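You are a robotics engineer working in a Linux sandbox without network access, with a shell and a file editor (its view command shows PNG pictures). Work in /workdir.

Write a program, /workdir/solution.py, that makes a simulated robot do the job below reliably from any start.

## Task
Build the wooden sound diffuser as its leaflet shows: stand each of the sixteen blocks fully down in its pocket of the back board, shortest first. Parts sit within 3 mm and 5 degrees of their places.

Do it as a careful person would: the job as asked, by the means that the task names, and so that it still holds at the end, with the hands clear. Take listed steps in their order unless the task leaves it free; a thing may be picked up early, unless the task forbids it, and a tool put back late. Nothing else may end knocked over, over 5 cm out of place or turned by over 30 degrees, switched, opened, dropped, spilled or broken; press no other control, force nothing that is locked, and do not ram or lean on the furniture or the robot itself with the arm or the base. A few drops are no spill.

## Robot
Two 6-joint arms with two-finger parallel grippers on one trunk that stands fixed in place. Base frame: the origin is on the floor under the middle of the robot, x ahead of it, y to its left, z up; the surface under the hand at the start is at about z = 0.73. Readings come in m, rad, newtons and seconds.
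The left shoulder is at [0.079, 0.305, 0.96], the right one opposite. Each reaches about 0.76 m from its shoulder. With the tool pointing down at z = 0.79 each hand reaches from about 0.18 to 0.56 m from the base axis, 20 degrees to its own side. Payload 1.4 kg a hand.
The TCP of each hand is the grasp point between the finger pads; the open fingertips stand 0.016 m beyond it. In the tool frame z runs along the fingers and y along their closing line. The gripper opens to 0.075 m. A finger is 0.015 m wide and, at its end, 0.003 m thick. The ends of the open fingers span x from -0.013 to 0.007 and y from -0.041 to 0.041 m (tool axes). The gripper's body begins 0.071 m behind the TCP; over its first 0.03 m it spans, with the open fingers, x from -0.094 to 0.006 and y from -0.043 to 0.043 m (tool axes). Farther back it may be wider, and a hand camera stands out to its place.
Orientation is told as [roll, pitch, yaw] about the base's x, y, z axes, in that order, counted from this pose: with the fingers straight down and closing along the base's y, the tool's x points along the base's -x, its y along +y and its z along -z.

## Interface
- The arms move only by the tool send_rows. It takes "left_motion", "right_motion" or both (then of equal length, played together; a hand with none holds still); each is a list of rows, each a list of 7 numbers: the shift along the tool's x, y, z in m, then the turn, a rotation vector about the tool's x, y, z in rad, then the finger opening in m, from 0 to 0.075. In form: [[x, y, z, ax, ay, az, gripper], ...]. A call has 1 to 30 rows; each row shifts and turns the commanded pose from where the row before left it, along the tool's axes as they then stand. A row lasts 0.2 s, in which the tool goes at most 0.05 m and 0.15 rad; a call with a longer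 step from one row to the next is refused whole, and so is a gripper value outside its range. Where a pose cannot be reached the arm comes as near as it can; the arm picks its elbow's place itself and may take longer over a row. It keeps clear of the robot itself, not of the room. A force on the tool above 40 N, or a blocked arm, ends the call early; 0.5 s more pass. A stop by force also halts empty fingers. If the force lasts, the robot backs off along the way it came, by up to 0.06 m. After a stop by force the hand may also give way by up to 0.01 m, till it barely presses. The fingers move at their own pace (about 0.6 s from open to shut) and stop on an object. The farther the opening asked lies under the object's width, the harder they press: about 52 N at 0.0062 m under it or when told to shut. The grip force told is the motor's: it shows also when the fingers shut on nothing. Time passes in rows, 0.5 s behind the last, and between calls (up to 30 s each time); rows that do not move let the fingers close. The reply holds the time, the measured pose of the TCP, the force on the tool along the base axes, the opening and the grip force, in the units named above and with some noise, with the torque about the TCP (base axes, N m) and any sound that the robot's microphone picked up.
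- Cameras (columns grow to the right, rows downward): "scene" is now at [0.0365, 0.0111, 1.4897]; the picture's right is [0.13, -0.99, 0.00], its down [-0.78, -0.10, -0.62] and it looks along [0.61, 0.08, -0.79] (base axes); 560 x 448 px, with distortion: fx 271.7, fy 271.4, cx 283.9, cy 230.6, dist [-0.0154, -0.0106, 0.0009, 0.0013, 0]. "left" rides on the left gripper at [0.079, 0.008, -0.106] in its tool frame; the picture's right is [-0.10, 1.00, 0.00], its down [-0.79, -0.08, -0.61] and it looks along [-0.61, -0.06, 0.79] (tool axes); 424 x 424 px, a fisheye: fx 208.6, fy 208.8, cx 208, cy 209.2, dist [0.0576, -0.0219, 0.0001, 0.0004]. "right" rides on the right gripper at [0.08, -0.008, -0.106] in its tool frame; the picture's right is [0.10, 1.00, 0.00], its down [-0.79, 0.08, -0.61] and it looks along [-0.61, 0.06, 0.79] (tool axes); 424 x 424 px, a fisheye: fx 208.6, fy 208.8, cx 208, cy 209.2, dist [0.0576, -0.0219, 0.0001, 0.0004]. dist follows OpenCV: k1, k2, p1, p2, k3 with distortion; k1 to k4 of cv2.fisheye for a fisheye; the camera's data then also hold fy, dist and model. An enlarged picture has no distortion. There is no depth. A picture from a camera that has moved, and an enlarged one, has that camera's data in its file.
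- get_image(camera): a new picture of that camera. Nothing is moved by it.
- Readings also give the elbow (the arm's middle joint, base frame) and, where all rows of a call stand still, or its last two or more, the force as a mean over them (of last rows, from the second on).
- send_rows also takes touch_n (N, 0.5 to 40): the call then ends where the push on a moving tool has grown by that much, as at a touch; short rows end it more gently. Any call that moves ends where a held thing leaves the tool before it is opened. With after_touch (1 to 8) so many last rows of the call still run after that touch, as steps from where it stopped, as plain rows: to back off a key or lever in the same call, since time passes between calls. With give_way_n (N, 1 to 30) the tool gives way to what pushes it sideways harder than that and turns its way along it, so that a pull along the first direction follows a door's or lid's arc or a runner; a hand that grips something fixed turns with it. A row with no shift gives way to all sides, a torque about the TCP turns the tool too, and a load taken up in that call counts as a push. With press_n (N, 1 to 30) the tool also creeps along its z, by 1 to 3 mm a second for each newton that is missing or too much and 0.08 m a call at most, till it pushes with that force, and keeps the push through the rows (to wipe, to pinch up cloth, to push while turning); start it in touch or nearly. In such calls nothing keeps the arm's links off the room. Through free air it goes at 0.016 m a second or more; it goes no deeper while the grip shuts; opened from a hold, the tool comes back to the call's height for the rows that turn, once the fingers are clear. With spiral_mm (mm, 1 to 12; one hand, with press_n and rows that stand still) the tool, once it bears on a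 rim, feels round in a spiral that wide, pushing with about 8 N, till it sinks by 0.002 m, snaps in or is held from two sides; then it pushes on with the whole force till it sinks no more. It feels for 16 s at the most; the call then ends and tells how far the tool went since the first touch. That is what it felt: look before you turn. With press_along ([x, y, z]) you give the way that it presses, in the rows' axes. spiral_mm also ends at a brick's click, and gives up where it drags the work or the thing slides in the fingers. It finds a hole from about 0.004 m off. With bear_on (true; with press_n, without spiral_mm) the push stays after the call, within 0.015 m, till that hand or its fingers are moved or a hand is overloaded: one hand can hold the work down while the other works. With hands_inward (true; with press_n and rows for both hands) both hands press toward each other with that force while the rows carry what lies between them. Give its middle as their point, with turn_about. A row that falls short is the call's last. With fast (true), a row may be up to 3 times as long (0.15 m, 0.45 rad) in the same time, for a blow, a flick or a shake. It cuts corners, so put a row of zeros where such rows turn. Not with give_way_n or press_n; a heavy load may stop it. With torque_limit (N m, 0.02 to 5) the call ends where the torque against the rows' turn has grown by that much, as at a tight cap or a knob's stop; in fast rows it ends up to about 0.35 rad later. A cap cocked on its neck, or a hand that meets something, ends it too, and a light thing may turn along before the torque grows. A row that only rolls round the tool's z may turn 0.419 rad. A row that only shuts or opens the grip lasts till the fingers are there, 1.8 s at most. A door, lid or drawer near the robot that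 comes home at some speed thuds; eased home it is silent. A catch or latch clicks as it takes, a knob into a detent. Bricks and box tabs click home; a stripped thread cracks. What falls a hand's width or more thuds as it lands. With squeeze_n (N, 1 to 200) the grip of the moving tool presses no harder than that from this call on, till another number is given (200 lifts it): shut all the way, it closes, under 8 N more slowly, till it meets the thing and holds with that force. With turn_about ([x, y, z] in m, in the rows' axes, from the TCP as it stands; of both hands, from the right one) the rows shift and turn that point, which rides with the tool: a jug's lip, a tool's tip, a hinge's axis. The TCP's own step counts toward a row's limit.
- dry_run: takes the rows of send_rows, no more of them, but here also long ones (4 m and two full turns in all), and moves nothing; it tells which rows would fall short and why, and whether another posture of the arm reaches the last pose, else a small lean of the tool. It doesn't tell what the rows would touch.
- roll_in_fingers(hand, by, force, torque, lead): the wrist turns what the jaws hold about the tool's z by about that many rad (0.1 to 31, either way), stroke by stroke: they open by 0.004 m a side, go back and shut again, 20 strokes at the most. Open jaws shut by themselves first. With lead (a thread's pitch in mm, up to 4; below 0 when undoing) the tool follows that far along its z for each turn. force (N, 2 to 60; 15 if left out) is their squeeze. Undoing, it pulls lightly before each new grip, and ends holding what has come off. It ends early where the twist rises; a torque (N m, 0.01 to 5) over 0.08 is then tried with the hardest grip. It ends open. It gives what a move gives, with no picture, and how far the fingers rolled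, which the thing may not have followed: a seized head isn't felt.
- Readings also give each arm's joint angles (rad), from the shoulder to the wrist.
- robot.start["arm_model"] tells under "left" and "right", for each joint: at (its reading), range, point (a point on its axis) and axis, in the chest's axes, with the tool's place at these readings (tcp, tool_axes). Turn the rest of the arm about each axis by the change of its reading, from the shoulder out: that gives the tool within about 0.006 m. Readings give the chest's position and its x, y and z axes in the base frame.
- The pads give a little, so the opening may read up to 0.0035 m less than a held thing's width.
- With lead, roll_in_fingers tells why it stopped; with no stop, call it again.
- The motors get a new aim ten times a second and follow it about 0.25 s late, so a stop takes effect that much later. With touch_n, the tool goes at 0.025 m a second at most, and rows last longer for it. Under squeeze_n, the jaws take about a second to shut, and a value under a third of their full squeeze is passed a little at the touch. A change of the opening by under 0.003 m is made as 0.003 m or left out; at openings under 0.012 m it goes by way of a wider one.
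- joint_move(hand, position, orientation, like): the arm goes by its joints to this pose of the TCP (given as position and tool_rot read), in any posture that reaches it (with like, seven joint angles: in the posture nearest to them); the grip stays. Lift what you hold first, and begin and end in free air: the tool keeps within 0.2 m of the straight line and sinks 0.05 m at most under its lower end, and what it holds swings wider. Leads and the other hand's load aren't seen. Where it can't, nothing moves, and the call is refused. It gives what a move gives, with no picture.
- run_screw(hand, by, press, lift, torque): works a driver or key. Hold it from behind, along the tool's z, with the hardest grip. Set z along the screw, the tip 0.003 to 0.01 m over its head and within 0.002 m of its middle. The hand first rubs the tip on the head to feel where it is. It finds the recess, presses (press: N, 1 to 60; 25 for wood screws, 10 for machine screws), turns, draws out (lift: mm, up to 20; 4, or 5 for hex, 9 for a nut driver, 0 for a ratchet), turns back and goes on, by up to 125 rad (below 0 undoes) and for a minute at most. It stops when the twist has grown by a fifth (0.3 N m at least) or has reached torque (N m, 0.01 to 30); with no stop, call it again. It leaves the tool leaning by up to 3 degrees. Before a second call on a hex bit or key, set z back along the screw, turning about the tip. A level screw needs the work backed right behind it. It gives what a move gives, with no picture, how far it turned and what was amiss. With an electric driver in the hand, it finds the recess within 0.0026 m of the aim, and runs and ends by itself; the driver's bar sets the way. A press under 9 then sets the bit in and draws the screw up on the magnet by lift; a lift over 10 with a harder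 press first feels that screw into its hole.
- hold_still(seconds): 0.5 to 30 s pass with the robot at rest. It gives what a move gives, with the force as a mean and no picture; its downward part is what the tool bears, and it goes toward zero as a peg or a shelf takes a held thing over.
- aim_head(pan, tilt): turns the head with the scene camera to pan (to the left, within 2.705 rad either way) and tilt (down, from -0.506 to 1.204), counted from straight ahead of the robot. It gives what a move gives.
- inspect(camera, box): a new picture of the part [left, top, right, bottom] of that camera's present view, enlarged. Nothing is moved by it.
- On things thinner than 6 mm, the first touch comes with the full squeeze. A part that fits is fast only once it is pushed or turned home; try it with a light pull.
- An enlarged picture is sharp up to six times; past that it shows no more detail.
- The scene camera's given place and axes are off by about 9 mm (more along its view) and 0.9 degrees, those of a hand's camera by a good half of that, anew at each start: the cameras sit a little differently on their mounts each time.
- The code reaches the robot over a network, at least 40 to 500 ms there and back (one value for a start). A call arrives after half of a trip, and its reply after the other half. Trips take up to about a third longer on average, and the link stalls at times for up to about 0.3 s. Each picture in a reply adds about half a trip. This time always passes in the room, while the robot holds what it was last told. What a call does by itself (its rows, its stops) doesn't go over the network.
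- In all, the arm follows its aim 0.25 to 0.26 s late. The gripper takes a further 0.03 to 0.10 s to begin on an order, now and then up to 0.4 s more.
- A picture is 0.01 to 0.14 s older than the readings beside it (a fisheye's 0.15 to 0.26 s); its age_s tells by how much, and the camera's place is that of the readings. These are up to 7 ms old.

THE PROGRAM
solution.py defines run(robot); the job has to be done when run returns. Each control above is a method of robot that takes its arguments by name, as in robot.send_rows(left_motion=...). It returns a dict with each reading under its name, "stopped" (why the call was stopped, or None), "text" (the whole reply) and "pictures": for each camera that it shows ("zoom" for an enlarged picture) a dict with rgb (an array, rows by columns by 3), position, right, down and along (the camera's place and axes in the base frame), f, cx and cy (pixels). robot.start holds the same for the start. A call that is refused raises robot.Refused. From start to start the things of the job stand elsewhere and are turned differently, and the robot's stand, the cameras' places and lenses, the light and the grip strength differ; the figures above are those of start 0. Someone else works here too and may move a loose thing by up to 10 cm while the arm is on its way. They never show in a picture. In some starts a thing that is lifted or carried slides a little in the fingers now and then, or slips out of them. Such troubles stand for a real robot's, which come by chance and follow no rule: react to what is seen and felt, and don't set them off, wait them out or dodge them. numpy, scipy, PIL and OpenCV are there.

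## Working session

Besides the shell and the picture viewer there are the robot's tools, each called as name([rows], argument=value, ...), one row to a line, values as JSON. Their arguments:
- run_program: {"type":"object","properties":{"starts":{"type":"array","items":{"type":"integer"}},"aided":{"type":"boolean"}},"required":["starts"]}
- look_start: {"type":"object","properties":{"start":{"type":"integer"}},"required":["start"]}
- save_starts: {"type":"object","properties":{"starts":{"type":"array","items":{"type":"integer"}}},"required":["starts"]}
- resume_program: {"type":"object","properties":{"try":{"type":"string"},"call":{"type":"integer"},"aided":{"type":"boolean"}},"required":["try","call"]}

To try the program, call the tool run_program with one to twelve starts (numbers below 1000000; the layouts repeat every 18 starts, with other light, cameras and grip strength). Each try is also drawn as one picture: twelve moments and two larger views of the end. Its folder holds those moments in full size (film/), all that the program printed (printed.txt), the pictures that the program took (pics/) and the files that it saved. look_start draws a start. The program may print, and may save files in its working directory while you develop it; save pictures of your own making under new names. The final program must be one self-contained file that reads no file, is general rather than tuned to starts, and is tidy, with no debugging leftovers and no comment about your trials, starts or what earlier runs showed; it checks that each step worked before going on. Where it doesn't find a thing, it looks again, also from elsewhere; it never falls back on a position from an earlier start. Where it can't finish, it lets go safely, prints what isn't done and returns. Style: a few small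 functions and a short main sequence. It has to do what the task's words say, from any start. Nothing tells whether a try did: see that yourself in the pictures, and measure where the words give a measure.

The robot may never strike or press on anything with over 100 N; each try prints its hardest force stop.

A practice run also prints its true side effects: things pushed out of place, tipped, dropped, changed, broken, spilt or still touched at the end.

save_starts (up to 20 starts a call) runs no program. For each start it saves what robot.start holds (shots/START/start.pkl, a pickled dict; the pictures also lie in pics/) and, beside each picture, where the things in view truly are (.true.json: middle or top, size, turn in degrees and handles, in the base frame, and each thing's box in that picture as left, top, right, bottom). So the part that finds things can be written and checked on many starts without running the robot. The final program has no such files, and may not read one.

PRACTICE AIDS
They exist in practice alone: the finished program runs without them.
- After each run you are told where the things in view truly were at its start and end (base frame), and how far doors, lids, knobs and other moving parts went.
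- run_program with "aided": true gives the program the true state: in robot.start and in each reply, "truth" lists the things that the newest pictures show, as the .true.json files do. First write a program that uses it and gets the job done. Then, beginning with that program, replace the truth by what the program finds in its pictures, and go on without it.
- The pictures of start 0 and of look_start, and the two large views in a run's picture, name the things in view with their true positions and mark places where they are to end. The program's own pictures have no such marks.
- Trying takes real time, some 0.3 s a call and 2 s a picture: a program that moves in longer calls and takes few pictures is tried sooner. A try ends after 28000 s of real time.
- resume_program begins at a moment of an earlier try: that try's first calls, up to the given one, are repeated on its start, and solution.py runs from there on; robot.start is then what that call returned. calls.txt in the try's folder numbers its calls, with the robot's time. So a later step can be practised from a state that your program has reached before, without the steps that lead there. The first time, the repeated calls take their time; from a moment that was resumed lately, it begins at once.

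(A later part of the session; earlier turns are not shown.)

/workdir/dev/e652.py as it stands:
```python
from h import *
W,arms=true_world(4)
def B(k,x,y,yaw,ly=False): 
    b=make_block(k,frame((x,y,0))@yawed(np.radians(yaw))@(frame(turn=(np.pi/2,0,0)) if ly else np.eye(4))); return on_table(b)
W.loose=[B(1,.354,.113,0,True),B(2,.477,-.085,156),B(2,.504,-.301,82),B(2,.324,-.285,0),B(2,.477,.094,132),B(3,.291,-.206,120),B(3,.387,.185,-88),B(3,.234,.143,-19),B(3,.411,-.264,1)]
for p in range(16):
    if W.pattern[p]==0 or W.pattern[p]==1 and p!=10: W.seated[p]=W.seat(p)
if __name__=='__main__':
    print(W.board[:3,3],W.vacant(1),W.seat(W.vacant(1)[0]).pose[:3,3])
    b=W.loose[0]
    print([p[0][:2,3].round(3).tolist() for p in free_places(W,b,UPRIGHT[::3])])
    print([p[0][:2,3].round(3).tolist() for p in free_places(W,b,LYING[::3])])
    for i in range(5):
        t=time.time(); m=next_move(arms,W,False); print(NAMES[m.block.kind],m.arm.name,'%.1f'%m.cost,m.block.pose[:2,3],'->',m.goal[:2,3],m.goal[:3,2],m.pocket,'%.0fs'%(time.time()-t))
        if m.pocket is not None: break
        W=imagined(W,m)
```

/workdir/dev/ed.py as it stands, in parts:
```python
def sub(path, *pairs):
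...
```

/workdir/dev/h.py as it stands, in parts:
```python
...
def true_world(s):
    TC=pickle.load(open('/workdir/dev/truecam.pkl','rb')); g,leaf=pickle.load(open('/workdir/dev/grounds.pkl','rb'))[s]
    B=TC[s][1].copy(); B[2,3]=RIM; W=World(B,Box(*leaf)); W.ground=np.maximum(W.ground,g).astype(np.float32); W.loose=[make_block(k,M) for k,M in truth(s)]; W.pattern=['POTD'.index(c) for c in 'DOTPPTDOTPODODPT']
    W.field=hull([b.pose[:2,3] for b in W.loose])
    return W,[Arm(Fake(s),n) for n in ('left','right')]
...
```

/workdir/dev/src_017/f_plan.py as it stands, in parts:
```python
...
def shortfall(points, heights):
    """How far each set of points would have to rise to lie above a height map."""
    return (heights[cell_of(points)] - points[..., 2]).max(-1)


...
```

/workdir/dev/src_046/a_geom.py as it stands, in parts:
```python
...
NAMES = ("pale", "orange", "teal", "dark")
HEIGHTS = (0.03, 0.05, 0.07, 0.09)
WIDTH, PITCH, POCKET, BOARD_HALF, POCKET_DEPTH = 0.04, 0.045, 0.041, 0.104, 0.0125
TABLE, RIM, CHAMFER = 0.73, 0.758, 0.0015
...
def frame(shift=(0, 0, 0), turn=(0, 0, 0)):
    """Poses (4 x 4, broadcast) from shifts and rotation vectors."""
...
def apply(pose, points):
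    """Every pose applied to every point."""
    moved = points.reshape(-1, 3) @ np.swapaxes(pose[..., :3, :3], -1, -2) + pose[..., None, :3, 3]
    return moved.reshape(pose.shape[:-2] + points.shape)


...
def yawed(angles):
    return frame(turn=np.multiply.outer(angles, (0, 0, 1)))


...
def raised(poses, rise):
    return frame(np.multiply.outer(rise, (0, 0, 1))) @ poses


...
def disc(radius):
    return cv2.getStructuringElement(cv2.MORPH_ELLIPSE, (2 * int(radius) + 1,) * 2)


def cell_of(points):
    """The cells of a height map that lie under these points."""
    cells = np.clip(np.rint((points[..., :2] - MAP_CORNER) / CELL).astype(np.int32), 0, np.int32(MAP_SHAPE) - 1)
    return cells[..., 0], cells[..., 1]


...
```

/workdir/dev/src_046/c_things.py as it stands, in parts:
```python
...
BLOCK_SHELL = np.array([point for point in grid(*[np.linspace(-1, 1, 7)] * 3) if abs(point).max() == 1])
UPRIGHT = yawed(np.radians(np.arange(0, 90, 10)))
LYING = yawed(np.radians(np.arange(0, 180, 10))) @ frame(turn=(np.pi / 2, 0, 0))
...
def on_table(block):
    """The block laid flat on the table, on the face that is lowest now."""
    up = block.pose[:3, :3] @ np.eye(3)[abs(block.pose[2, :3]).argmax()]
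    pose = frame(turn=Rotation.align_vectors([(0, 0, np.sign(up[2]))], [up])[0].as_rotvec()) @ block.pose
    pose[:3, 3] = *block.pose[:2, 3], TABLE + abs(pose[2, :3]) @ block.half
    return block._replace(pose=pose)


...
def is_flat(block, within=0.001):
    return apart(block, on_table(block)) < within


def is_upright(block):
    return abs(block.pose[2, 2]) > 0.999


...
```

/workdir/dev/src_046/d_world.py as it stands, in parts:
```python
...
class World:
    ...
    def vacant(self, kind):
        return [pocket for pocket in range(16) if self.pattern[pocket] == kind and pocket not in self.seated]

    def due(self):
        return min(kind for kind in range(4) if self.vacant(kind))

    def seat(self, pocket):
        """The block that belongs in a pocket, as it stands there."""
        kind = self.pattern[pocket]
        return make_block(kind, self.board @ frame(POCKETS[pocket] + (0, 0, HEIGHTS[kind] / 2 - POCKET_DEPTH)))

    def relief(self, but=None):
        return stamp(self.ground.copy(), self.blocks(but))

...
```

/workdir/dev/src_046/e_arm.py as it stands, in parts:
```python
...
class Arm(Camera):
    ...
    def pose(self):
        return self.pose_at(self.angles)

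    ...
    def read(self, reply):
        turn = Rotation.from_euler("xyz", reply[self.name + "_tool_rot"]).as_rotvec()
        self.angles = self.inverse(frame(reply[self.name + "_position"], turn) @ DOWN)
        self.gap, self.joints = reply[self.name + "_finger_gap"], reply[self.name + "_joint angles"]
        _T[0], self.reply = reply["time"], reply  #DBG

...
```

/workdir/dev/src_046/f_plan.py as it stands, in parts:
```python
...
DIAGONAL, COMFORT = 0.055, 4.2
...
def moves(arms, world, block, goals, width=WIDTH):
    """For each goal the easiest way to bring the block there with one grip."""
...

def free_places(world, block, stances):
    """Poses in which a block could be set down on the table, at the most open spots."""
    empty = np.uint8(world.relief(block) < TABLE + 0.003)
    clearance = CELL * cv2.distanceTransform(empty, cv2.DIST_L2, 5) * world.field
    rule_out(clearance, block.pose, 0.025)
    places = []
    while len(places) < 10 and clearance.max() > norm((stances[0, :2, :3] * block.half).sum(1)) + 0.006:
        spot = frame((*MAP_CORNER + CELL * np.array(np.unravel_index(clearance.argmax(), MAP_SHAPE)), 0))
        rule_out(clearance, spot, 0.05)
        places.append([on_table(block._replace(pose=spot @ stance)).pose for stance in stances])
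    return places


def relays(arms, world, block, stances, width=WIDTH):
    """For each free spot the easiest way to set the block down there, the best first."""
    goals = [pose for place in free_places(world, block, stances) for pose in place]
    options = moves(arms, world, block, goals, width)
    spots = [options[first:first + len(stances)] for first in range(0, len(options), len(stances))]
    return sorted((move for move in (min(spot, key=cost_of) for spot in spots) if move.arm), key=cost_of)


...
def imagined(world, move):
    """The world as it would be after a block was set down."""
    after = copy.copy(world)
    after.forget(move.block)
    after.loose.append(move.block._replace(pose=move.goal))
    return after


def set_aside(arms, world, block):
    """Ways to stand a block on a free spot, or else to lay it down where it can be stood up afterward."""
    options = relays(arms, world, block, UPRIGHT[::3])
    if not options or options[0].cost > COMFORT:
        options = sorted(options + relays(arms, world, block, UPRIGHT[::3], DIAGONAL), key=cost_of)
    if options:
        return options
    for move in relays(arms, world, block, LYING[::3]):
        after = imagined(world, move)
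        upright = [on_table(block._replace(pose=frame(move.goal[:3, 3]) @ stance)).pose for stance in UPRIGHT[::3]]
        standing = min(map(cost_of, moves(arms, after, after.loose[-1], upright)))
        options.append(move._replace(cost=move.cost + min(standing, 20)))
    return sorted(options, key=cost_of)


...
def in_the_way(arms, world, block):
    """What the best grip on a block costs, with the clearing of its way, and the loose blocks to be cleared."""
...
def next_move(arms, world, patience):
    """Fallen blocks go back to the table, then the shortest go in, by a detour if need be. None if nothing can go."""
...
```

```bash
cd /workdir/dev && cat > ly.py <<'EOF'
from h import *
import os
if os.environ.get('OLD'): exec(open('src_046/f_plan.py').read())
res=[]
for s in map(int,sys.argv[1:]):
    out=[]
    for kind in (0,1,2,3):
      for rep in range(2):
        rng=np.random.default_rng(s*100+kind*10+rep); W,arms=true_world(s)
        keepn=1; due=[b for b in W.loose if b.kind==kind]; b=due[rng.integers(4)]
        W.loose=[o for o in W.loose if o.kind>kind]
        for p in range(16):
            if W.pattern[p]<kind: W.seated[p]=W.seat(p)
        for p in list(rng.permutation(W.vacant(kind)))[:3]: W.seated[int(p)]=W.seat(int(p))
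        rel=W.relief()
        while 1:
            c=on_table(b._replace(pose=frame((*(b.pose[:2,3]+rng.normal(0,.05,2)),0))@yawed(rng.uniform(0,6.3))@LYING[0]))
            if shortfall(apply(c.pose,BLOCK_SHELL*(c.half+(.003,0,.003))),rel)<.001 and c.pose[0,3]>.19 and cv2.dilate(W.field,disc(10))[cell_of(c.pose[:3,3])]: break
        W.loose.append(c); n=0; t=time.time(); tag=''
        while n<9:
            m=next_move(arms,W,n<5); n+=1
            if m is None: n=-1; break
            if m.pocket is not None: break
            tag+='t' if not is_flat(m.block._replace(pose=m.goal)) else 'o' if m.block.kind!=kind else 'u' if abs(m.goal[2,2])>.9 else 'l'
            W=imagined(W,m)
        out.append('NONE' if n<0 else 'LOOP' if n>8 else tag or '.'); res.append((n,time.time()-t))
    print(s,' '.join(out),flush=True)
r=np.array(res); print('bad',((r[:,0]<0)|(r[:,0]>8)).sum(),'of',len(r),'moves %.2f'%r[(r[:,0]>0)&(r[:,0]<9),0].mean(),'max s %.0f'%r[:,1].max())
EOF
OLD=1 ./c1all ly.py
```

```text
0 LOOP LOOP olu ou . l u u
1 NONE LOOP LOOP llu u . u l
2 LOOP u l lu . u . u
3 lu u ou NONE . u . u
4 llu lllu NONE olu llu u u u
5 u olu olu u u olu u .
6 LOOP ou u olu u u . u
7 NONE NONE lu ol NONE u . .
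8 ou olu u l u o u u
bad 12 of 72 moves 2.35 max s 11
9 LOOP oolu NONE olu ou lu u u
10 NONE u lu lu NONE ou u u
11 ollllu LOOP u olu . olu lu u
12 llu lu u u lu u u .
13 olou lu lu olu NONE u . u
14 lu lu lu lu ou l u l
15 olu NONE lu lu u u u .
16 LOOP ou u lu lu NONE u u
17 olu olu oou oolu ou u u u
bad 9 of 72 moves 2.78 max s 8
```

```bash
cd /workdir/dev && python - <<'EOF'
from ed import sub
sub('f_plan.py',
('''        places.append([on_table(block._replace(pose=spot @ stance)).pose for stance in stances])
''','''        places.append(resting(block, spot[:3, 3], stances))
'''),
('''def free_places(world, block, stances):
''','''def resting(block, spot, stances):
    """The poses in which a block touches the table at a spot."""
    return raised(frame(spot) @ stances, TABLE - spot[2] + abs(stances[:, 2, :3]) @ block.half)


def on_edge(block):
    """Stances from which a block settles onto its foot by itself. They ask for less of a turn from lying."""
    return yawed(np.radians(np.arange(0, 360, 30))) @ frame(turn=(0, np.arctan(WIDTH / HEIGHTS[block.kind]) / 2, 0))


def free_places(world, block, stances):
'''),
('''    after.loose.append(move.block._replace(pose=move.goal))
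''','''    after.loose.append(on_table(move.block._replace(pose=move.goal)))
'''),
('''    options = relays(arms, world, block, UPRIGHT[::3])
    if not options or options[0].cost > COMFORT:
        options = sorted(options + relays(arms, world, block, UPRIGHT[::3], DIAGONAL), key=cost_of)
    if options:
''','''    options = relays(arms, world, block, UPRIGHT[::3])
    for stances, width in [(UPRIGHT[::3], DIAGONAL)] + [(on_edge(block), WIDTH)] * (not is_upright(block)):
        if not options or options[0].cost > COMFORT:
            options = sorted(options + relays(arms, world, block, stances, width), key=cost_of)
    if options:
'''),
('''        after = imagined(world, move)
        upright = [on_table(block._replace(pose=frame(move.goal[:3, 3]) @ stance)).pose for stance in UPRIGHT[::3]]
        standing = min(map(cost_of, moves(arms, after, after.loose[-1], upright)))
''','''        after = imagined(world, move)
        goals = resting(block, move.goal[:3, 3], np.r_[UPRIGHT[::3], on_edge(block)])
        standing = min(map(cost_of, moves(arms, after, after.loose[-1], goals)))
'''))
EOF
python e652.py | tail -3; ./c1all ly.py
```

```text
[[0.182, -0.262], [0.226, -0.286], [0.318, 0.122], [0.27, -0.354], [0.478, -0.208], [0.466, 0.176], [0.21, -0.22], [0.482, -0.006], [0.378, 0.116], [0.364, -0.202]]
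orange left 3.0 [0.354 0.113] -> [0.466 0.176] [-0.     0.331 -0.944] None 1s
orange left 1.9 [0.466 0.176] -> [ 0.299 -0.07 ] [ 0. -0. -1.] 10 0s
0 t t ot ot . t u u
1 NONE ot olu t t . u t
2 t u t t . u . u
3 t t ou NONE . u . u
4 lt t NONE ot t t t u
5 u ot olu t u t u .
6 ot ou t ot u u . u
7 NONE NONE t t NONE u . .
8 ot ot u t t o u u
bad 6 of 72 moves 2.09 max s 3
9 olot oot NONE ot ou t u u
10 NONE t t t NONE ou u u
11 olt t t olu . ot t u
12 t lt t t lu u u .
13 ot t t olu NONE u . t
14 t t t t ou t t l
15 oto NONE t t u u t .
16 ot ou u t t NONE u u
17 ot olu oot oolu ot u u u
bad 6 of 72 moves 2.42 max s 6
```

```bash
cd /workdir/dev && python - <<'EOF'
s=open('ly.py').read()
s=s.replace("            if m is None: n=-1; break\n","""            if m is None:
                n=-1; o=[x for x in W.loose if x.kind==kind][0]; w=in_the_way(arms,W,o); ax=o.pose[:2,2]
                print('   NONE',s,NAMES[kind],repr(tag),o.pose[:2,3],'rel',(o.pose-W.board)[:2,3],'axis %.0f'%(np.degrees(np.arctan2(ax[1],ax[0]))%180),'way %.1f'%w[0],[(NAMES[x.kind],(x.pose-o.pose)[:2,3].round(2).tolist(),len(set_aside(arms,W,x))) for x in w[1]]); break
""")
open('ly.py','w').write(s)
EOF
(OMP_NUM_THREADS=1 python ly.py 1 3 4 7 > o1.txt &  OMP_NUM_THREADS=1 python ly.py 9 10 13 15 16 > o2.txt; wait; grep -h "   NONE" o1.txt o2.txt)
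```

```text
   NONE 1 pale '' [ 0.593 -0.186] rel [ 0.171 -0.139] axis 88 way inf []
   NONE 3 orange '' [ 0.586 -0.213] rel [ 0.114 -0.216] axis 110 way inf []
   NONE 4 orange '' [ 0.193 -0.223] rel [-0.129 -0.175] axis 121 way inf []
   NONE 7 pale '' [ 0.573 -0.188] rel [ 0.151 -0.14 ] axis 100 way inf []
   NONE 7 pale '' [ 0.592 -0.28 ] rel [ 0.17  -0.233] axis 65 way inf []
   NONE 7 teal '' [0.593 0.061] rel [0.171 0.108] axis 86 way inf []
   NONE 9 orange '' [ 0.638 -0.04 ] rel [0.166 0.007] axis 98 way inf []
   NONE 10 pale '' [ 0.598 -0.111] rel [ 0.176 -0.064] axis 101 way inf []
   NONE 10 teal '' [0.591 0.043] rel [0.169 0.09 ] axis 90 way inf []
   NONE 13 teal '' [ 0.568 -0.051] rel [ 0.146 -0.004] axis 117 way inf []
   NONE 15 pale '' [ 0.219 -0.169] rel [-0.103 -0.172] axis 80 way inf []
   NONE 16 teal '' [0.627 0.088] rel [0.155 0.136] axis 81 way inf []
```

```bash
cd /workdir; wc -l src/*; cat src/g_look.py
```

```text
  116 src/a_geom.py
  172 src/b_view.py
  222 src/c_things.py
  175 src/d_world.py
  222 src/e_arm.py
  231 src/f_plan.py
  270 src/g_look.py
  230 src/h_act.py
   54 src/z_main.py
 1692 total


# ---------------------------------------------------------------- getting about

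CLEARANCE, CRUISE = 0.015, 0.85
BOWS = np.outer((-0.03, 0.03, -0.06, 0.06, -0.09, 0.09), np.sin(np.linspace(0, np.pi, 41)) ** 0.7)


def cleared(arm, line, heights):
    """A way through joint angles, lifted on ramps over all that is in it. None if the arm can't clear it."""
    points = hand_points(max(arm.gap, arm.opening))
    if arm.held:
        points = np.r_[points, apply(arm.held.pose, BLOCK_SHELL * arm.held.half)]
    poses, floor = arm.pose_at(line), heights if arm.held else np.maximum(heights, CRUISE - CLEARANCE)
    way = np.r_[0, np.cumsum(norm(np.diff(apply(poses, points), axis=0), axis=2).max(1))]

    def lack(angles, heights):
        out, up = body_shortfall(arm, angles)
        up = np.maximum(shortfall(apply(arm.pose_at(angles), points), heights), up - 0.008) + CLEARANCE
        return np.c_[out + np.minimum(way, way[-1] - way).clip(0, CLEARANCE), 0 * out, up]

    bulge, path = np.zeros((len(line), 3)), line
    for _ in range(8):
        needed = lack(path, floor)
        if needed.max() < 0.002:
            break
        bulge = (bulge + np.maximum(needed, 0) - abs(way - way[:, None])[..., None]).max(1)
        path = arm.reach(frame(bulge) @ poses)
    return path if lack(path, heights).max() <= CLEARANCE / 2 else None


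def hazard(arm, world, path):
    """Rates a way for the held block: the longer, the higher and the nearer to the edge of the kit, the worse."""
    spots = (arm.pose_at(path) @ arm.held.pose)[:, :3, 3]
    inward = CELL * cv2.distanceTransform(world.field, cv2.DIST_L2, 5)[cell_of(spots)]
    falls = np.maximum(spots[:, 2] - HEIGHTS[arm.held.kind] / 2 - TABLE, 0.01) * np.exp(-inward / 0.08)
    return falls.mean() * (0.3 + norm(np.diff(spots, axis=0), axis=1).sum())


def travel(arm, world, goal):
    """Crosses to a pose or above it. A held block stays low, so that it can't fall far, and may go round things."""
    if arm.adrift:
        arm.reset()
    lines, heights = [np.linspace(arm.angles, arm.reach(goal), 41)], world.terrain()[-1]
    if arm.held:
        poses = arm.pose_at(lines[0])
        across = np.cross((poses[-1] - poses[0])[:3, 3], (0, 0, 1))
        bowed = frame(BOWS[..., None] * across / (norm(across) + 1e-9)) @ poses
        lines += [line for line in arm.angles_for(bowed) if spare(line).min() > 0.03]
    paths = [path for line in lines if (path := cleared(arm, line, heights)) is not None]
    if not paths:
        raise Mishap("there is no free way for the hand")
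    path = min(paths, key=lambda path: hazard(arm, world, path)) if arm.held else paths[0]
    dbg("travel", arm.name, "choice", [p is path for p in paths].index(True), "of", len(paths), "z", arm.pose_at(path[::10])[:, 2, 3] * 1e3)  #DBG
    if norm((arm.pose_at(path[0]) - arm.pose)[:3, 3]) > 0.002:
        arm.slide(arm.pose_at(path[0]), 0.06, 0)
    arm.follow(path[1:], 0.1 if arm.held else 0.2)


def park(arms, world):
    for arm in arms:
        if norm((arm.pose - arm.home)[:3, 3]) > 0.08:
            travel(arm, world, arm.home)
            arm.reset()


# ---------------------------------------------------------------- looking

WIDE_LOOK, BOARD_LOOK = ((0.03, -0.04, 0.02), 150), ((0, 0, 0.03), 55)
CLOSE_LOOKS = (((0.03, 0.12, 0.015), 105), ((0.03, -0.17, 0.015), 105))
BOARD_VIEWS = (((-0.08, 0.06, 0.14), -40, 8), ((0.02, 0, 0.17), -40, 15), ((0.02, 0, 0.19), -25, 20),
               ((-0.05, 0.03, 0.16), -15, 10), ((0.02, 0, 0.18), -55, 10))
SWEEPS = (((0.3, 0.16, 0.94), -70, 0), ((0.3, 0.25, 0.9), -20, -25), ((0.45, 0.14, 0.94), -20, 15),
          ((0.45, 0.3, 0.94), 0, 15), ((0.36, 0.32, 0.96), 50, 5))


def look(arm, world, target, size, spread=0.015, needed=True):
    """A picture from the hand, set right by what is known to be in it. The arm learns from it where it is."""
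    view = arm.picture(target, size)
    before, view.score = arm.pose, 0  #DBG
    known = view.register(*world.landmarks(view, arm.boxes()), target, spread)
    dbg("look", arm.name, "score %.2f" % view.score, "fix", deg(twist(inv(before) @ view.pose @ inv(arm.mount))).round(1))  #DBG
    show(view, world, arm)  #DBG
    if known:
        arm.learn(view.pose @ inv(arm.mount))
    elif needed:
        raise Mishap("the hand's camera does not show what was expected")
    return view


def locate_board(head):
    """Finds the board, whose front edge faces the robot, and sets the head's pose and colours right by it."""
    head.gains = 1
    board = find_board(head.picture((0.43, -0.03, RIM), 130), (0.42, -0.02), 0.2, np.radians(np.arange(-44, 45, 4)))
    if board is not None:
        view = head.picture(board[:3, 3], 55)
        board = find_board(view, board[:2, 3], 0.01, [twist(board)[5]])
    if board is None:
        raise Mishap("the board is not to be seen")
    head.gains, eye = balance(view, board), head.eye[:3, 3]
    level = frame(eye + (board[:3, 3] - eye) * (RIM - eye[2]) / (board[2, 3] - eye[2])) @ yawed(twist(board)[5])
    dbg("board", deg(twist(board)), deg(twist(level)), head.gains)  #DBG
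    head.eye = level @ inv(board) @ head.eye
    back = inv(find_plate(head.picture((PLATE_EDGE, 0, PLATE_TOP), 130)))
    dbg("plate", deg(twist(back)), deg(twist(back @ level)))  #DBG
    head.eye = back @ head.eye
    return back @ level


def discover(head):
    """Finds the board, the leaflet and its pattern, and the blocks that the head can see."""
    board = locate_board(head)
    view = head.picture(board[:3, 3] + (0.3, 0, 0.1), 90)
    leaflet = find_leaflet(view, board)
    if leaflet is None:
        raise Mishap("the leaflet is not to be seen")
    world = World(board, leaflet)
    for offset, size in (*CLOSE_LOOKS, WIDE_LOOK):
        wide = head.picture(world.point(offset), size)
        for kind, count in world.lacking().items():
            world.loose += [fit.block for fit in search_flat(wide, kind, UPRIGHT, world.area, world.boxes())[:count]]
    world.pattern = read_map(view, leaflet, world.blocks())
    spots = np.array([board[:2, 3]] + [block.pose[:2, 3] for block in world.loose])
    world.field, world.area = hull(spots), np.c_[spots.min(0) - 0.12, spots.max(0) + 0.12]
    dbg("discovered", len(world.loose), world.pattern)  #DBG
    show(wide, world)  #DBG
    return world


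def sight_fingers(arm):
    """A picture of the open fingers, where it puts the camera on the hand, and how well the fingers fit it."""
    view = arm.picture(apply(arm.pose, np.array((0, 0, 0.06))), 125)
    lines, shifts = pieces(FINGER_LINES + (0, arm.gap / 2, 0), 4), np.arange(-0.02, 0.021, 0.002)
    fingers, score = view.locate(np.r_[lines, lines * (1, -1, 1)], arm.pose @ frame(grid(shifts, shifts, shifts)),
                                 np.repeat((0.006, 0.001), 3), 0.003)
    dbg("fingers", arm.name, score, deg(twist(inv(arm.pose) @ fingers))[:3])  #DBG
    return view, inv(fingers) @ view.pose, score


def calibrate(arm, world):
    """Finds where the fingers are in the hand's camera, as two backgrounds agree on it, and where the hand truly is."""
    mounts = []
    for spot, yaw, lean in BOARD_VIEWS:
        travel(arm, world, pointing(world.point(np.multiply(spot, (1, arm.side, 1))), yaw * arm.side, lean))
        view, mount, score = sight_fingers(arm)
        mounts += [(score, mount)] * bool(score > 0.7)
        agreeing = [other for other in mounts if norm((other[1] - mount)[:3, 3]) < 0.003]
        if len(agreeing) < 2:
            continue
        board = find_board(view, world.board[:2, 3], 0.06, np.linspace(-0.1, 0.1, 5) + twist(world.board)[5])
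        dbg("calibrate", arm.name, len(mounts), board is not None and deg(twist(inv(world.board) @ board)))  #DBG
        if board is not None:
            arm.mount, arm.gains = max(agreeing, key=lambda other: other[0])[1], arm.gains * balance(view, board)
            arm.learn(world.board @ inv(board) @ view.pose @ inv(arm.mount))
            look(arm, world, world.point(0), 125)
            if not world.pattern:
                view = look(arm, world, world.point((0.2, -0.1, 0.02)), 120, needed=False)
                world.pattern = read_map(view, world.leaflet, world.blocks() + arm.boxes())
            return park([arm], world)
    raise Mishap(f"the {arm.name} hand's camera does not make out its fingers and the board")


def look_down(arms, world, spot, yaw=-20):
    """Brings the nearer hand above a spot, looking past the robot's plate. Gives that arm and its picture."""
    arm = arms[int(spot[1] < world.board[1, 3])]
    park([other for other in arms if other is not arm], world)
    lean = np.interp(spot[0], (0.21, 0.25, 0.45, 0.62), (-25, 10, 10, 45))
    aim = pointing((max(spot[0], 0.21) + 0.045, spot[1], RIM), yaw * arm.side, lean)
    travel(arm, world, aim @ frame((0, 0, -0.14)))
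    return arm, look(arm, world, spot, 110, needed=False)


def vantages(head, arms, world, kind):
    """Ever more pictures in which a missing block might show, each with its camera and the area to be searched."""
    yield head, world.wide, world.area
    for spot in world.suspects(world.wide, kind, world.area, []):
        yield *look_down(arms, world, spot), spot[:2, None] + (-0.04, 0.04)
    for spot in [block.pose[:3, 3] for block in world.lost if block.kind == kind][-1:]:
        yield *look_down(arms, world, spot), spot[:2, None] + (-0.12, 0.12)
    for ((x, y, z), yaw, lean), arm in itertools.product(SWEEPS, arms):
        park([other for other in arms if other is not arm], world)
        travel(arm, world, pointing((x, y * arm.side + world.board[1, 3], z), yaw * arm.side, lean))
        yield arm, look(arm, world, apply(arm.pose, np.array((-0.05, 0, 0.17))), 165, needed=False), world.area


def sightings(world, kind, camera, view, area):
    """What a picture shows of a missing block, flat on the table or in any pose, the best fit first."""
    boxes = world.boxes() + camera.boxes()
    fits = [fit for stances in (UPRIGHT, LYING) for fit in search_flat(view, kind, stances, area, boxes)]
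    for spot in world.suspects(view, kind, area, camera.boxes()):
        if not any(world.believes(fit) and fit.score > SURE for fit in fits):
            fits += sorted(search_tumbled(camera.close_up(spot), kind, spot, boxes, world.relief()), key=score_of)[-2:]
    dbg("  fits", camera.name, sorted([(round(float(f.score), 2), bool(world.believes(f))) for f in fits])[-6:])  #DBG
    return sorted(filter(world.believes, fits), key=world.credit, reverse=True)


def second_look(arms, world, block):
    """A find as a hand's camera shows it from another side, where a chance likeness falls apart."""
    arm, _ = look_down(arms, world, block.pose[:3, 3], 25)
    view = arm.close_up(block.pose[:3, 3])
    fits = [world.refind(view, block, arm.boxes())]
    if is_flat(fits[0].block, 0.008):
        fits += [refit_widely(view, block, world.boxes() + arm.boxes(), stances) for stances in (UPRIGHT, LYING)]
    dbg("  stances", [(round(float(f.score), 2), is_upright(f.block)) for f in fits])  #DBG
    return max(fits, key=world.credit)


def seek(head, arms, world, kind):
    """Looks for a missing block from one place after another. Tells if it has found it."""
    for camera, view, area in vantages(head, arms, world, kind):
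        for fit in sightings(world, kind, camera, view, area)[:2]:
            if camera is not head or fit.score < SURE or not is_upright(fit.block):
                first = fit  #DBG
                fit = second_look(arms, world, fit.block)
                dbg("SECOND", first.block.pose[:3, 3], first.block.pose[2, :3], "%.2f -> %.2f %.2f" % (first.score, *fit[1:3]), "moved %.0f" % (1e3 * apart(first.block, fit.block)), world.believes(fit))  #DBG
            if world.believes(fit):
                world.admit(fit.block)
                return True
    return False


def review(head, arms, world):
    """Checks the seated blocks. A hand's camera decides on those that are unconfirmed or that the head's doubts."""
    view = head.picture(world.point(BOARD_LOOK[0]), BOARD_LOOK[1])
    for pocket, block in list(world.seated.items()):
        if pocket not in world.trusted or world.verdict(view, pocket, []) < 0 and world.changed(block):
            arm, close = look_down(arms, world, block.pose[:3, 3])
            if world.verdict(close, pocket, arm.boxes()) < 0:
                del world.seated[pocket]
            dbg("DOUBTED", pocket, pocket in world.seated, _LAST["review"][-2:])  #DBG
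    world.trusted = set(world.seated)
    park(arms, world)


def map_clutter(arms, world):
    """Maps the things that stand beside the kit, from rows of three pictures that each hand takes on its side."""
    kit = hull([block.pose[:2, 3] for block in world.loose] + [world.board[:2, 3], (0.1, -0.3), (0.1, 0.3)])
    beside, heights = cv2.dilate(kit, disc(0.035 / CELL)) == 0, world.bare
    for arm in arms:
        for x, z, lean in ((0.33, 1.06, 15), (0.46, 1.02, 20)):
            views = []
            for y in (0.47, 0.35, 0.41):
                travel(arm, world, pointing((x, y * arm.side, z), 0, lean))
                views.append(look(arm, world, np.array((x + 0.03, (y - 0.04) * arm.side, TABLE)), 150, needed=False))
            heights = np.maximum(heights, stereo_heights(*views, world.boxes() + arm.boxes()) * beside)
        park(arms, world)
    world.ground, world.mapped = heights, True
    cv2.imwrite("map%03d.png" % _N[0], np.uint8(np.clip((world.relief() - TABLE) * 1000, 0, 255)))  #DBG


def survey(head, arms, world):
    """Brings what is known up to date, and seeks the blocks that are not where they were."""
    world.compare(head.picture(world.point(WIDE_LOOK[0]), WIDE_LOOK[1]))
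    for block in world.follow(world.wide, world.loose, [], 0.004):
        if world.changed(block) and world.follow(head.close_up(block.pose[:3, 3]), [block], []):
            world.lose(block)
    review(head, arms, world)
    dbg("review", [item for item in _LAST.pop("review", []) if int(item.split(":")[0]) in world.seated])  #DBG
    if world.lacking() != world.sought:
        for kind in world.lacking():
            while kind in world.lacking() and seek(head, arms, world, kind):
                park(arms, world)
        park(arms, world)
        world.sought = world.lacking()
    if not world.lacking():
        world.before, world.earlier, world.counted = world.wide, world.blocks(), True
    if not world.mapped:
        map_clutter(arms, world)
    dbg("survey", len(world.seated), len(world.loose), world.lacking(), audit(world))  #DBG
    n = _N[0]; _N[0] = world.wide.n; show(world.wide, world); _N[0] = n  #DBG
```

```bash
cd /workdir; cat src/d_world.py; cat src/z_main.py
```

```text
# ---------------------------------------------------------------- what is known of the table

MARGINS = np.array((0.002, 0.004, 0.006, 0.008, 0.012, 0.016))
FITTINGS = [Box(frame((x, y, TABLE - RIM)), np.array((0.022, 0.022, 0.01)))
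            for x, y in grid((-0.113, 0.095), (-0.095, 0.095))]
FITTINGS.append(Box(frame((-0.112, 0, TABLE - RIM)), np.array((0.01, BOARD_HALF, 0.016))))
SEATED_SLACK = (0.001, 0.001, 0.002, 0.01, 0.01, 0.02)


def hull(spots):
    """A map of the cells that lie between these spots."""
    return cv2.fillConvexPoly(np.zeros(MAP_SHAPE, np.uint8), cv2.convexHull(np.c_[cell_of(np.array(spots))[::-1]]), 1)


def stereo_heights(left, right, middle, boxes):
    """A height map of all but these boxes, from the depths at which three pictures taken side by side agree."""
    eye, steps = middle.pose[:3, 3], np.arange(200) * CELL
    spots = (grid(steps - 0.03, steps - 0.2, [TABLE]) + eye * (1, 1, 0)).reshape(200, 200, 3)
    tone, shares, costs = middle.sample(middle.tone, middle.pixels(spots)), 1 / np.linspace(0.3, 1.7, 81), []
    for share in shares:
        misses = (view.sample(view.tone, view.pixels(eye + share * (spots - eye))) - tone for view in (left, right))
        cost = sum(np.minimum(norm(miss - 0.7 * cv2.blur(miss, (25, 25)), axis=2), 2.5) for miss in misses)
        costs.append(cv2.GaussianBlur(cost, (0, 0), 1.5))
    costs = np.array(costs)
    points = eye + shares[costs.argmin(0), None] * (spots - eye)
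    standing = costs[shares > 0.97].min(0) - costs.min(0) > 0.5
    points = points[standing & middle.shows(spots, grown(boxes, 0.008)) & left.shows(points) & right.shows(points)]
    heights = np.full(MAP_SHAPE, TABLE, np.float32)
    np.maximum.at(heights, cell_of(points), points[:, 2] + 0.005)  # glass reaches higher than it shows
    return cv2.medianBlur(heights, 5)


class World:
    """The board, the leaflet and the blocks, in a frame in which the board lies level."""

    def __init__(self, board, leaflet):
        self.board, self.leaflet = board, leaflet
        self.slab = Box(board @ frame((0, 0, -0.0145)), np.array((BOARD_HALF, BOARD_HALF, 0.014)))
        self.loose, self.lost, self.seated, self.trusted, self.pattern = [], [], {}, set(), None
        self.area = board[:2, 3, None] + (-0.4, 0.4)  # where blocks are sought
        self.field, self.sought = None, None  # where blocks may be set down; what was last sought in vain
        self.before, self.earlier = None, []  # the head's last picture with all blocks accounted for, and these
        self.wide, self.change = None, None  # the head's newest picture, and where it differs from that one
        self.counted, self.upset = False, False  # whether all blocks were accounted for once; whether a move failed
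        self.bare = stamp(np.full(MAP_SHAPE, TABLE, np.float32),
                          [self.slab, leaflet] + [Box(board @ box.pose, box.half) for box in FITTINGS])
        floors = apply(board, POCKETS[:, None] + grid(*[np.linspace(-0.02, 0.02, 31)] * 2, [0]))
        self.bare[cell_of(floors)] = RIM - POCKET_DEPTH
        self.ground, self.mapped = self.bare, False  # the same with other people's things; whether that is up to date

    def blocks(self, but=None):
        return [block for block in [*self.seated.values(), *self.loose] if block is not but]

    def boxes(self, but=None):
        return [self.slab, self.leaflet, ROBOT_PLATE] + self.blocks(but)

    def point(self, offset):
        return self.board[:3, 3] + offset

    def forget(self, block):
        self.loose = [other for other in self.loose if other is not block]

    def lose(self, block):
        dbg("LOST", NAMES[block.kind], block.pose[:3, 3])  #DBG
        self.forget(block)
        self.lost.append(block)

    def mistrust(self):
        """Has the blocks that are due sought anew, whether the picture has changed or not."""
        for block in [block for block in self.loose if block.kind == self.due()]:
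            self.lose(block)
        self.counted, self.sought = False, None

    def compare(self, wide):
        self.before = self.before or wide
        self.wide, self.change = wide, wide.change(self.before)

    def changed(self, block):
        """Whether the head's picture has changed at a block's place, or can't tell."""
        skin = apply(block.pose, BLOCK_SKIN * block.half)
        skin = skin[self.wide.shows(skin, self.boxes(block)[1:])]
        return len(skin) < 20 or self.wide.sample(self.change, self.wide.pixels(skin)).mean() > 0.2

    def believes(self, sighting):
        """A find counts where such a block stood or the picture has changed, unless three there have proved false."""
        def count_near(blocks):
            return sum(b.kind == block.kind and norm((b.pose - block.pose)[:3, 3]) < 0.02 for b in blocks)

        block = sighting.block
        return (convincing(sighting, self.blocks(), 0.004) and count_near(self.lost) < 3
                and (count_near(self.earlier) or self.changed(block) or is_flat(block) and not self.counted))

    def credit(self, sighting):
        """Ranks rival fits. A stubby block looks much the same lying, but is unlikely to have fallen over by itself."""
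        return sighting.score + is_upright(sighting.block) * (0.02 if self.upset else 0.15)

    def lacking(self):
        """How many blocks of each kind are not accounted for."""
        return {kind: count for kind in (3, 2, 1, 0) if (count := 4 - sum(b.kind == kind for b in self.blocks())) > 0}

    def vacant(self, kind):
        return [pocket for pocket in range(16) if self.pattern[pocket] == kind and pocket not in self.seated]

    def due(self):
        return min(kind for kind in range(4) if self.vacant(kind))

    def seat(self, pocket):
        """The block that belongs in a pocket, as it stands there."""
        kind = self.pattern[pocket]
        return make_block(kind, self.board @ frame(POCKETS[pocket] + (0, 0, HEIGHTS[kind] / 2 - POCKET_DEPTH)))

    def relief(self, but=None):
        return stamp(self.ground.copy(), self.blocks(but))

    def terrain(self, but=None):
        """Height maps of all that stands on the table, widened by each of the margins."""
        relief = self.relief(but)
        return np.array([cv2.dilate(relief, disc(margin / CELL + 0.5)) for margin in MARGINS])

    def landmarks(self, view, hiding):
        """The known edges that should be in view, and their signs."""
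        rims = apply(self.board, RIM_EDGES)
        shown = view.shows(rims, self.boxes()[1:] + hiding).all(1)
        edges = np.concatenate([rims[shown]] + [apply(block.pose, outline(view, block, self.boxes(block) + hiding))
                                                for block in self.blocks()])
        return edges, np.r_[RIM_SIGNS[shown], np.zeros(len(edges) - shown.sum())]

    def refind(self, view, block, hiding):
        """A loose block as a picture shows it."""
        boxes = self.boxes(block) + hiding
        again = refit(view, block, boxes)
        if again.score < LIKELY and (wider := refit_widely(view, block, boxes)).score > LIKELY:
            again = wider
        return again if is_flat(block) else settle(view, again.block, boxes, self.relief(block))

    def follow(self, view, blocks, hiding, within=0):
        """Fits those of these blocks anew that are in view and off by so much. Gives the ones that seem to be gone."""
        gone = []
        for block in [block for block in blocks if len(outline(view, block, self.boxes(block) + hiding)) >= 18]:
            again = self.refind(view, block, hiding)
            if again.shown > 0.55 and again.score < DOUBTFUL:
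                dbg("doubt", NAMES[block.kind], block.pose[:3, 3], "%.2f %.2f" % again[1:3])  #DBG
                gone.append(block)
            elif again.shown > 0.55 and apart(again.block, block) > within:
                self.forget(block)
                self.loose.append(again.block)
        return gone

    def verdict(self, view, pocket, hiding):
        """1 if the picture shows the right block fully down in a pocket, -1 if it shows that it isn't, else 0."""
        seat = self.seated[pocket]
        seen = refit(view, seat, self.boxes(seat) + hiding, SEATED_SLACK)
        tops = [apply(block.pose, block.half * (0, 0, 1)) for block in (seat, seen.block)]
        shift = norm(view.pixels(tops[0]) - view.pixels(tops[1])) / view.scale(tops[0])
        _LAST.setdefault("review", []).append("%d:%.2f/%.2f/%.1f" % (pocket, seen.edges, seen.shown, shift * 1e3))  #DBG
        least, most = (0.4, 0.0045) if pocket in self.trusted else (0.55, 0.003)
        if seen.shown < 0.4:
            return 0
        return 1 if seen.edges > 0.65 and shift < 0.0025 else -1 if seen.edges < least or shift > most else 0

    def suspects(self, view, kind, area, hiding):
        weight = self.change if view is self.wide else 1
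        return suspects(view, kind, area, self.boxes()[1:] + hiding, self.relief(), weight)

    def admit(self, block):
        """Takes in a block that was found, as loose unless it stands in a pocket of its kind."""
        dbg("FOUND", NAMES[block.kind], block.pose[:3, 3], block.pose[2, :3])  #DBG
        for pocket in self.vacant(block.kind):
            if norm((block.pose - self.seat(pocket).pose)[:3, 3]) < 0.004 and is_upright(block):
                self.seated[pocket] = self.seat(pocket)
                return
        self.loose.append(block)
        self.mapped = False


# ---------------------------------------------------------------- the job

def prepare(robot, head, arms):
    """Takes stock of the table and calibrates the hands. Where that fails, it looks again from another angle."""
    world = None
    for pan, tilt in ((0, 1.0), (-0.15, 0.85), (0.15, 1.15)):
        try:
            if world:
                park(arms, world)
            for arm in arms:
                arm.follow(arm.reach(arm.home)[None], 0.15)
            head.aim(pan, tilt)
            world = discover(head)
            for arm in arms:
                calibrate(arm, world)
            if world.pattern:
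                return world
            raise Mishap("the leaflet can't be read")
        except (Mishap, robot.Refused) as mishap:
            print(f"Looking again: {mishap}.")


def build(robot, head, arms, world):
    """Moves one block after another, with a new look at the table before each."""
    asides = idle = 0
    for rounds_left in range(70, 0, -1):
        try:
            clear(arms, world)
            survey(head, arms, world)
            if len(world.seated) == 16 or idle > 2 or rounds_left < 4:
                return
            move = next_move(arms, world, asides < 5)
            idle = 0 if move else idle + 1
            if move:
                asides = asides + 1 if move.pocket is None else 0
                carry_out(world, move)
            else:
                world.mistrust()
        except (Mishap, robot.Refused) as mishap:
            print(f"Trying anew: {mishap}.")
            dbg("MISHAP", mishap)  #DBG
            state("m%d" % _N[0], world, arms)  #DBG


def run(robot):
    head, arms = Head(robot), [Arm(robot, name) for name in ("left", "right")]
    world = prepare(robot, head, arms)
    if not world:
        return print("Not done: the kit was not made out, so no block was moved.")
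    build(robot, head, arms, world)
    empty = [f"{NAMES[kind]} {len(world.vacant(kind))}" for kind in range(4) if world.vacant(kind)]
    print("Not done: pockets still empty: " + ", ".join(empty) if empty else "All sixteen blocks are in their pockets.")
```

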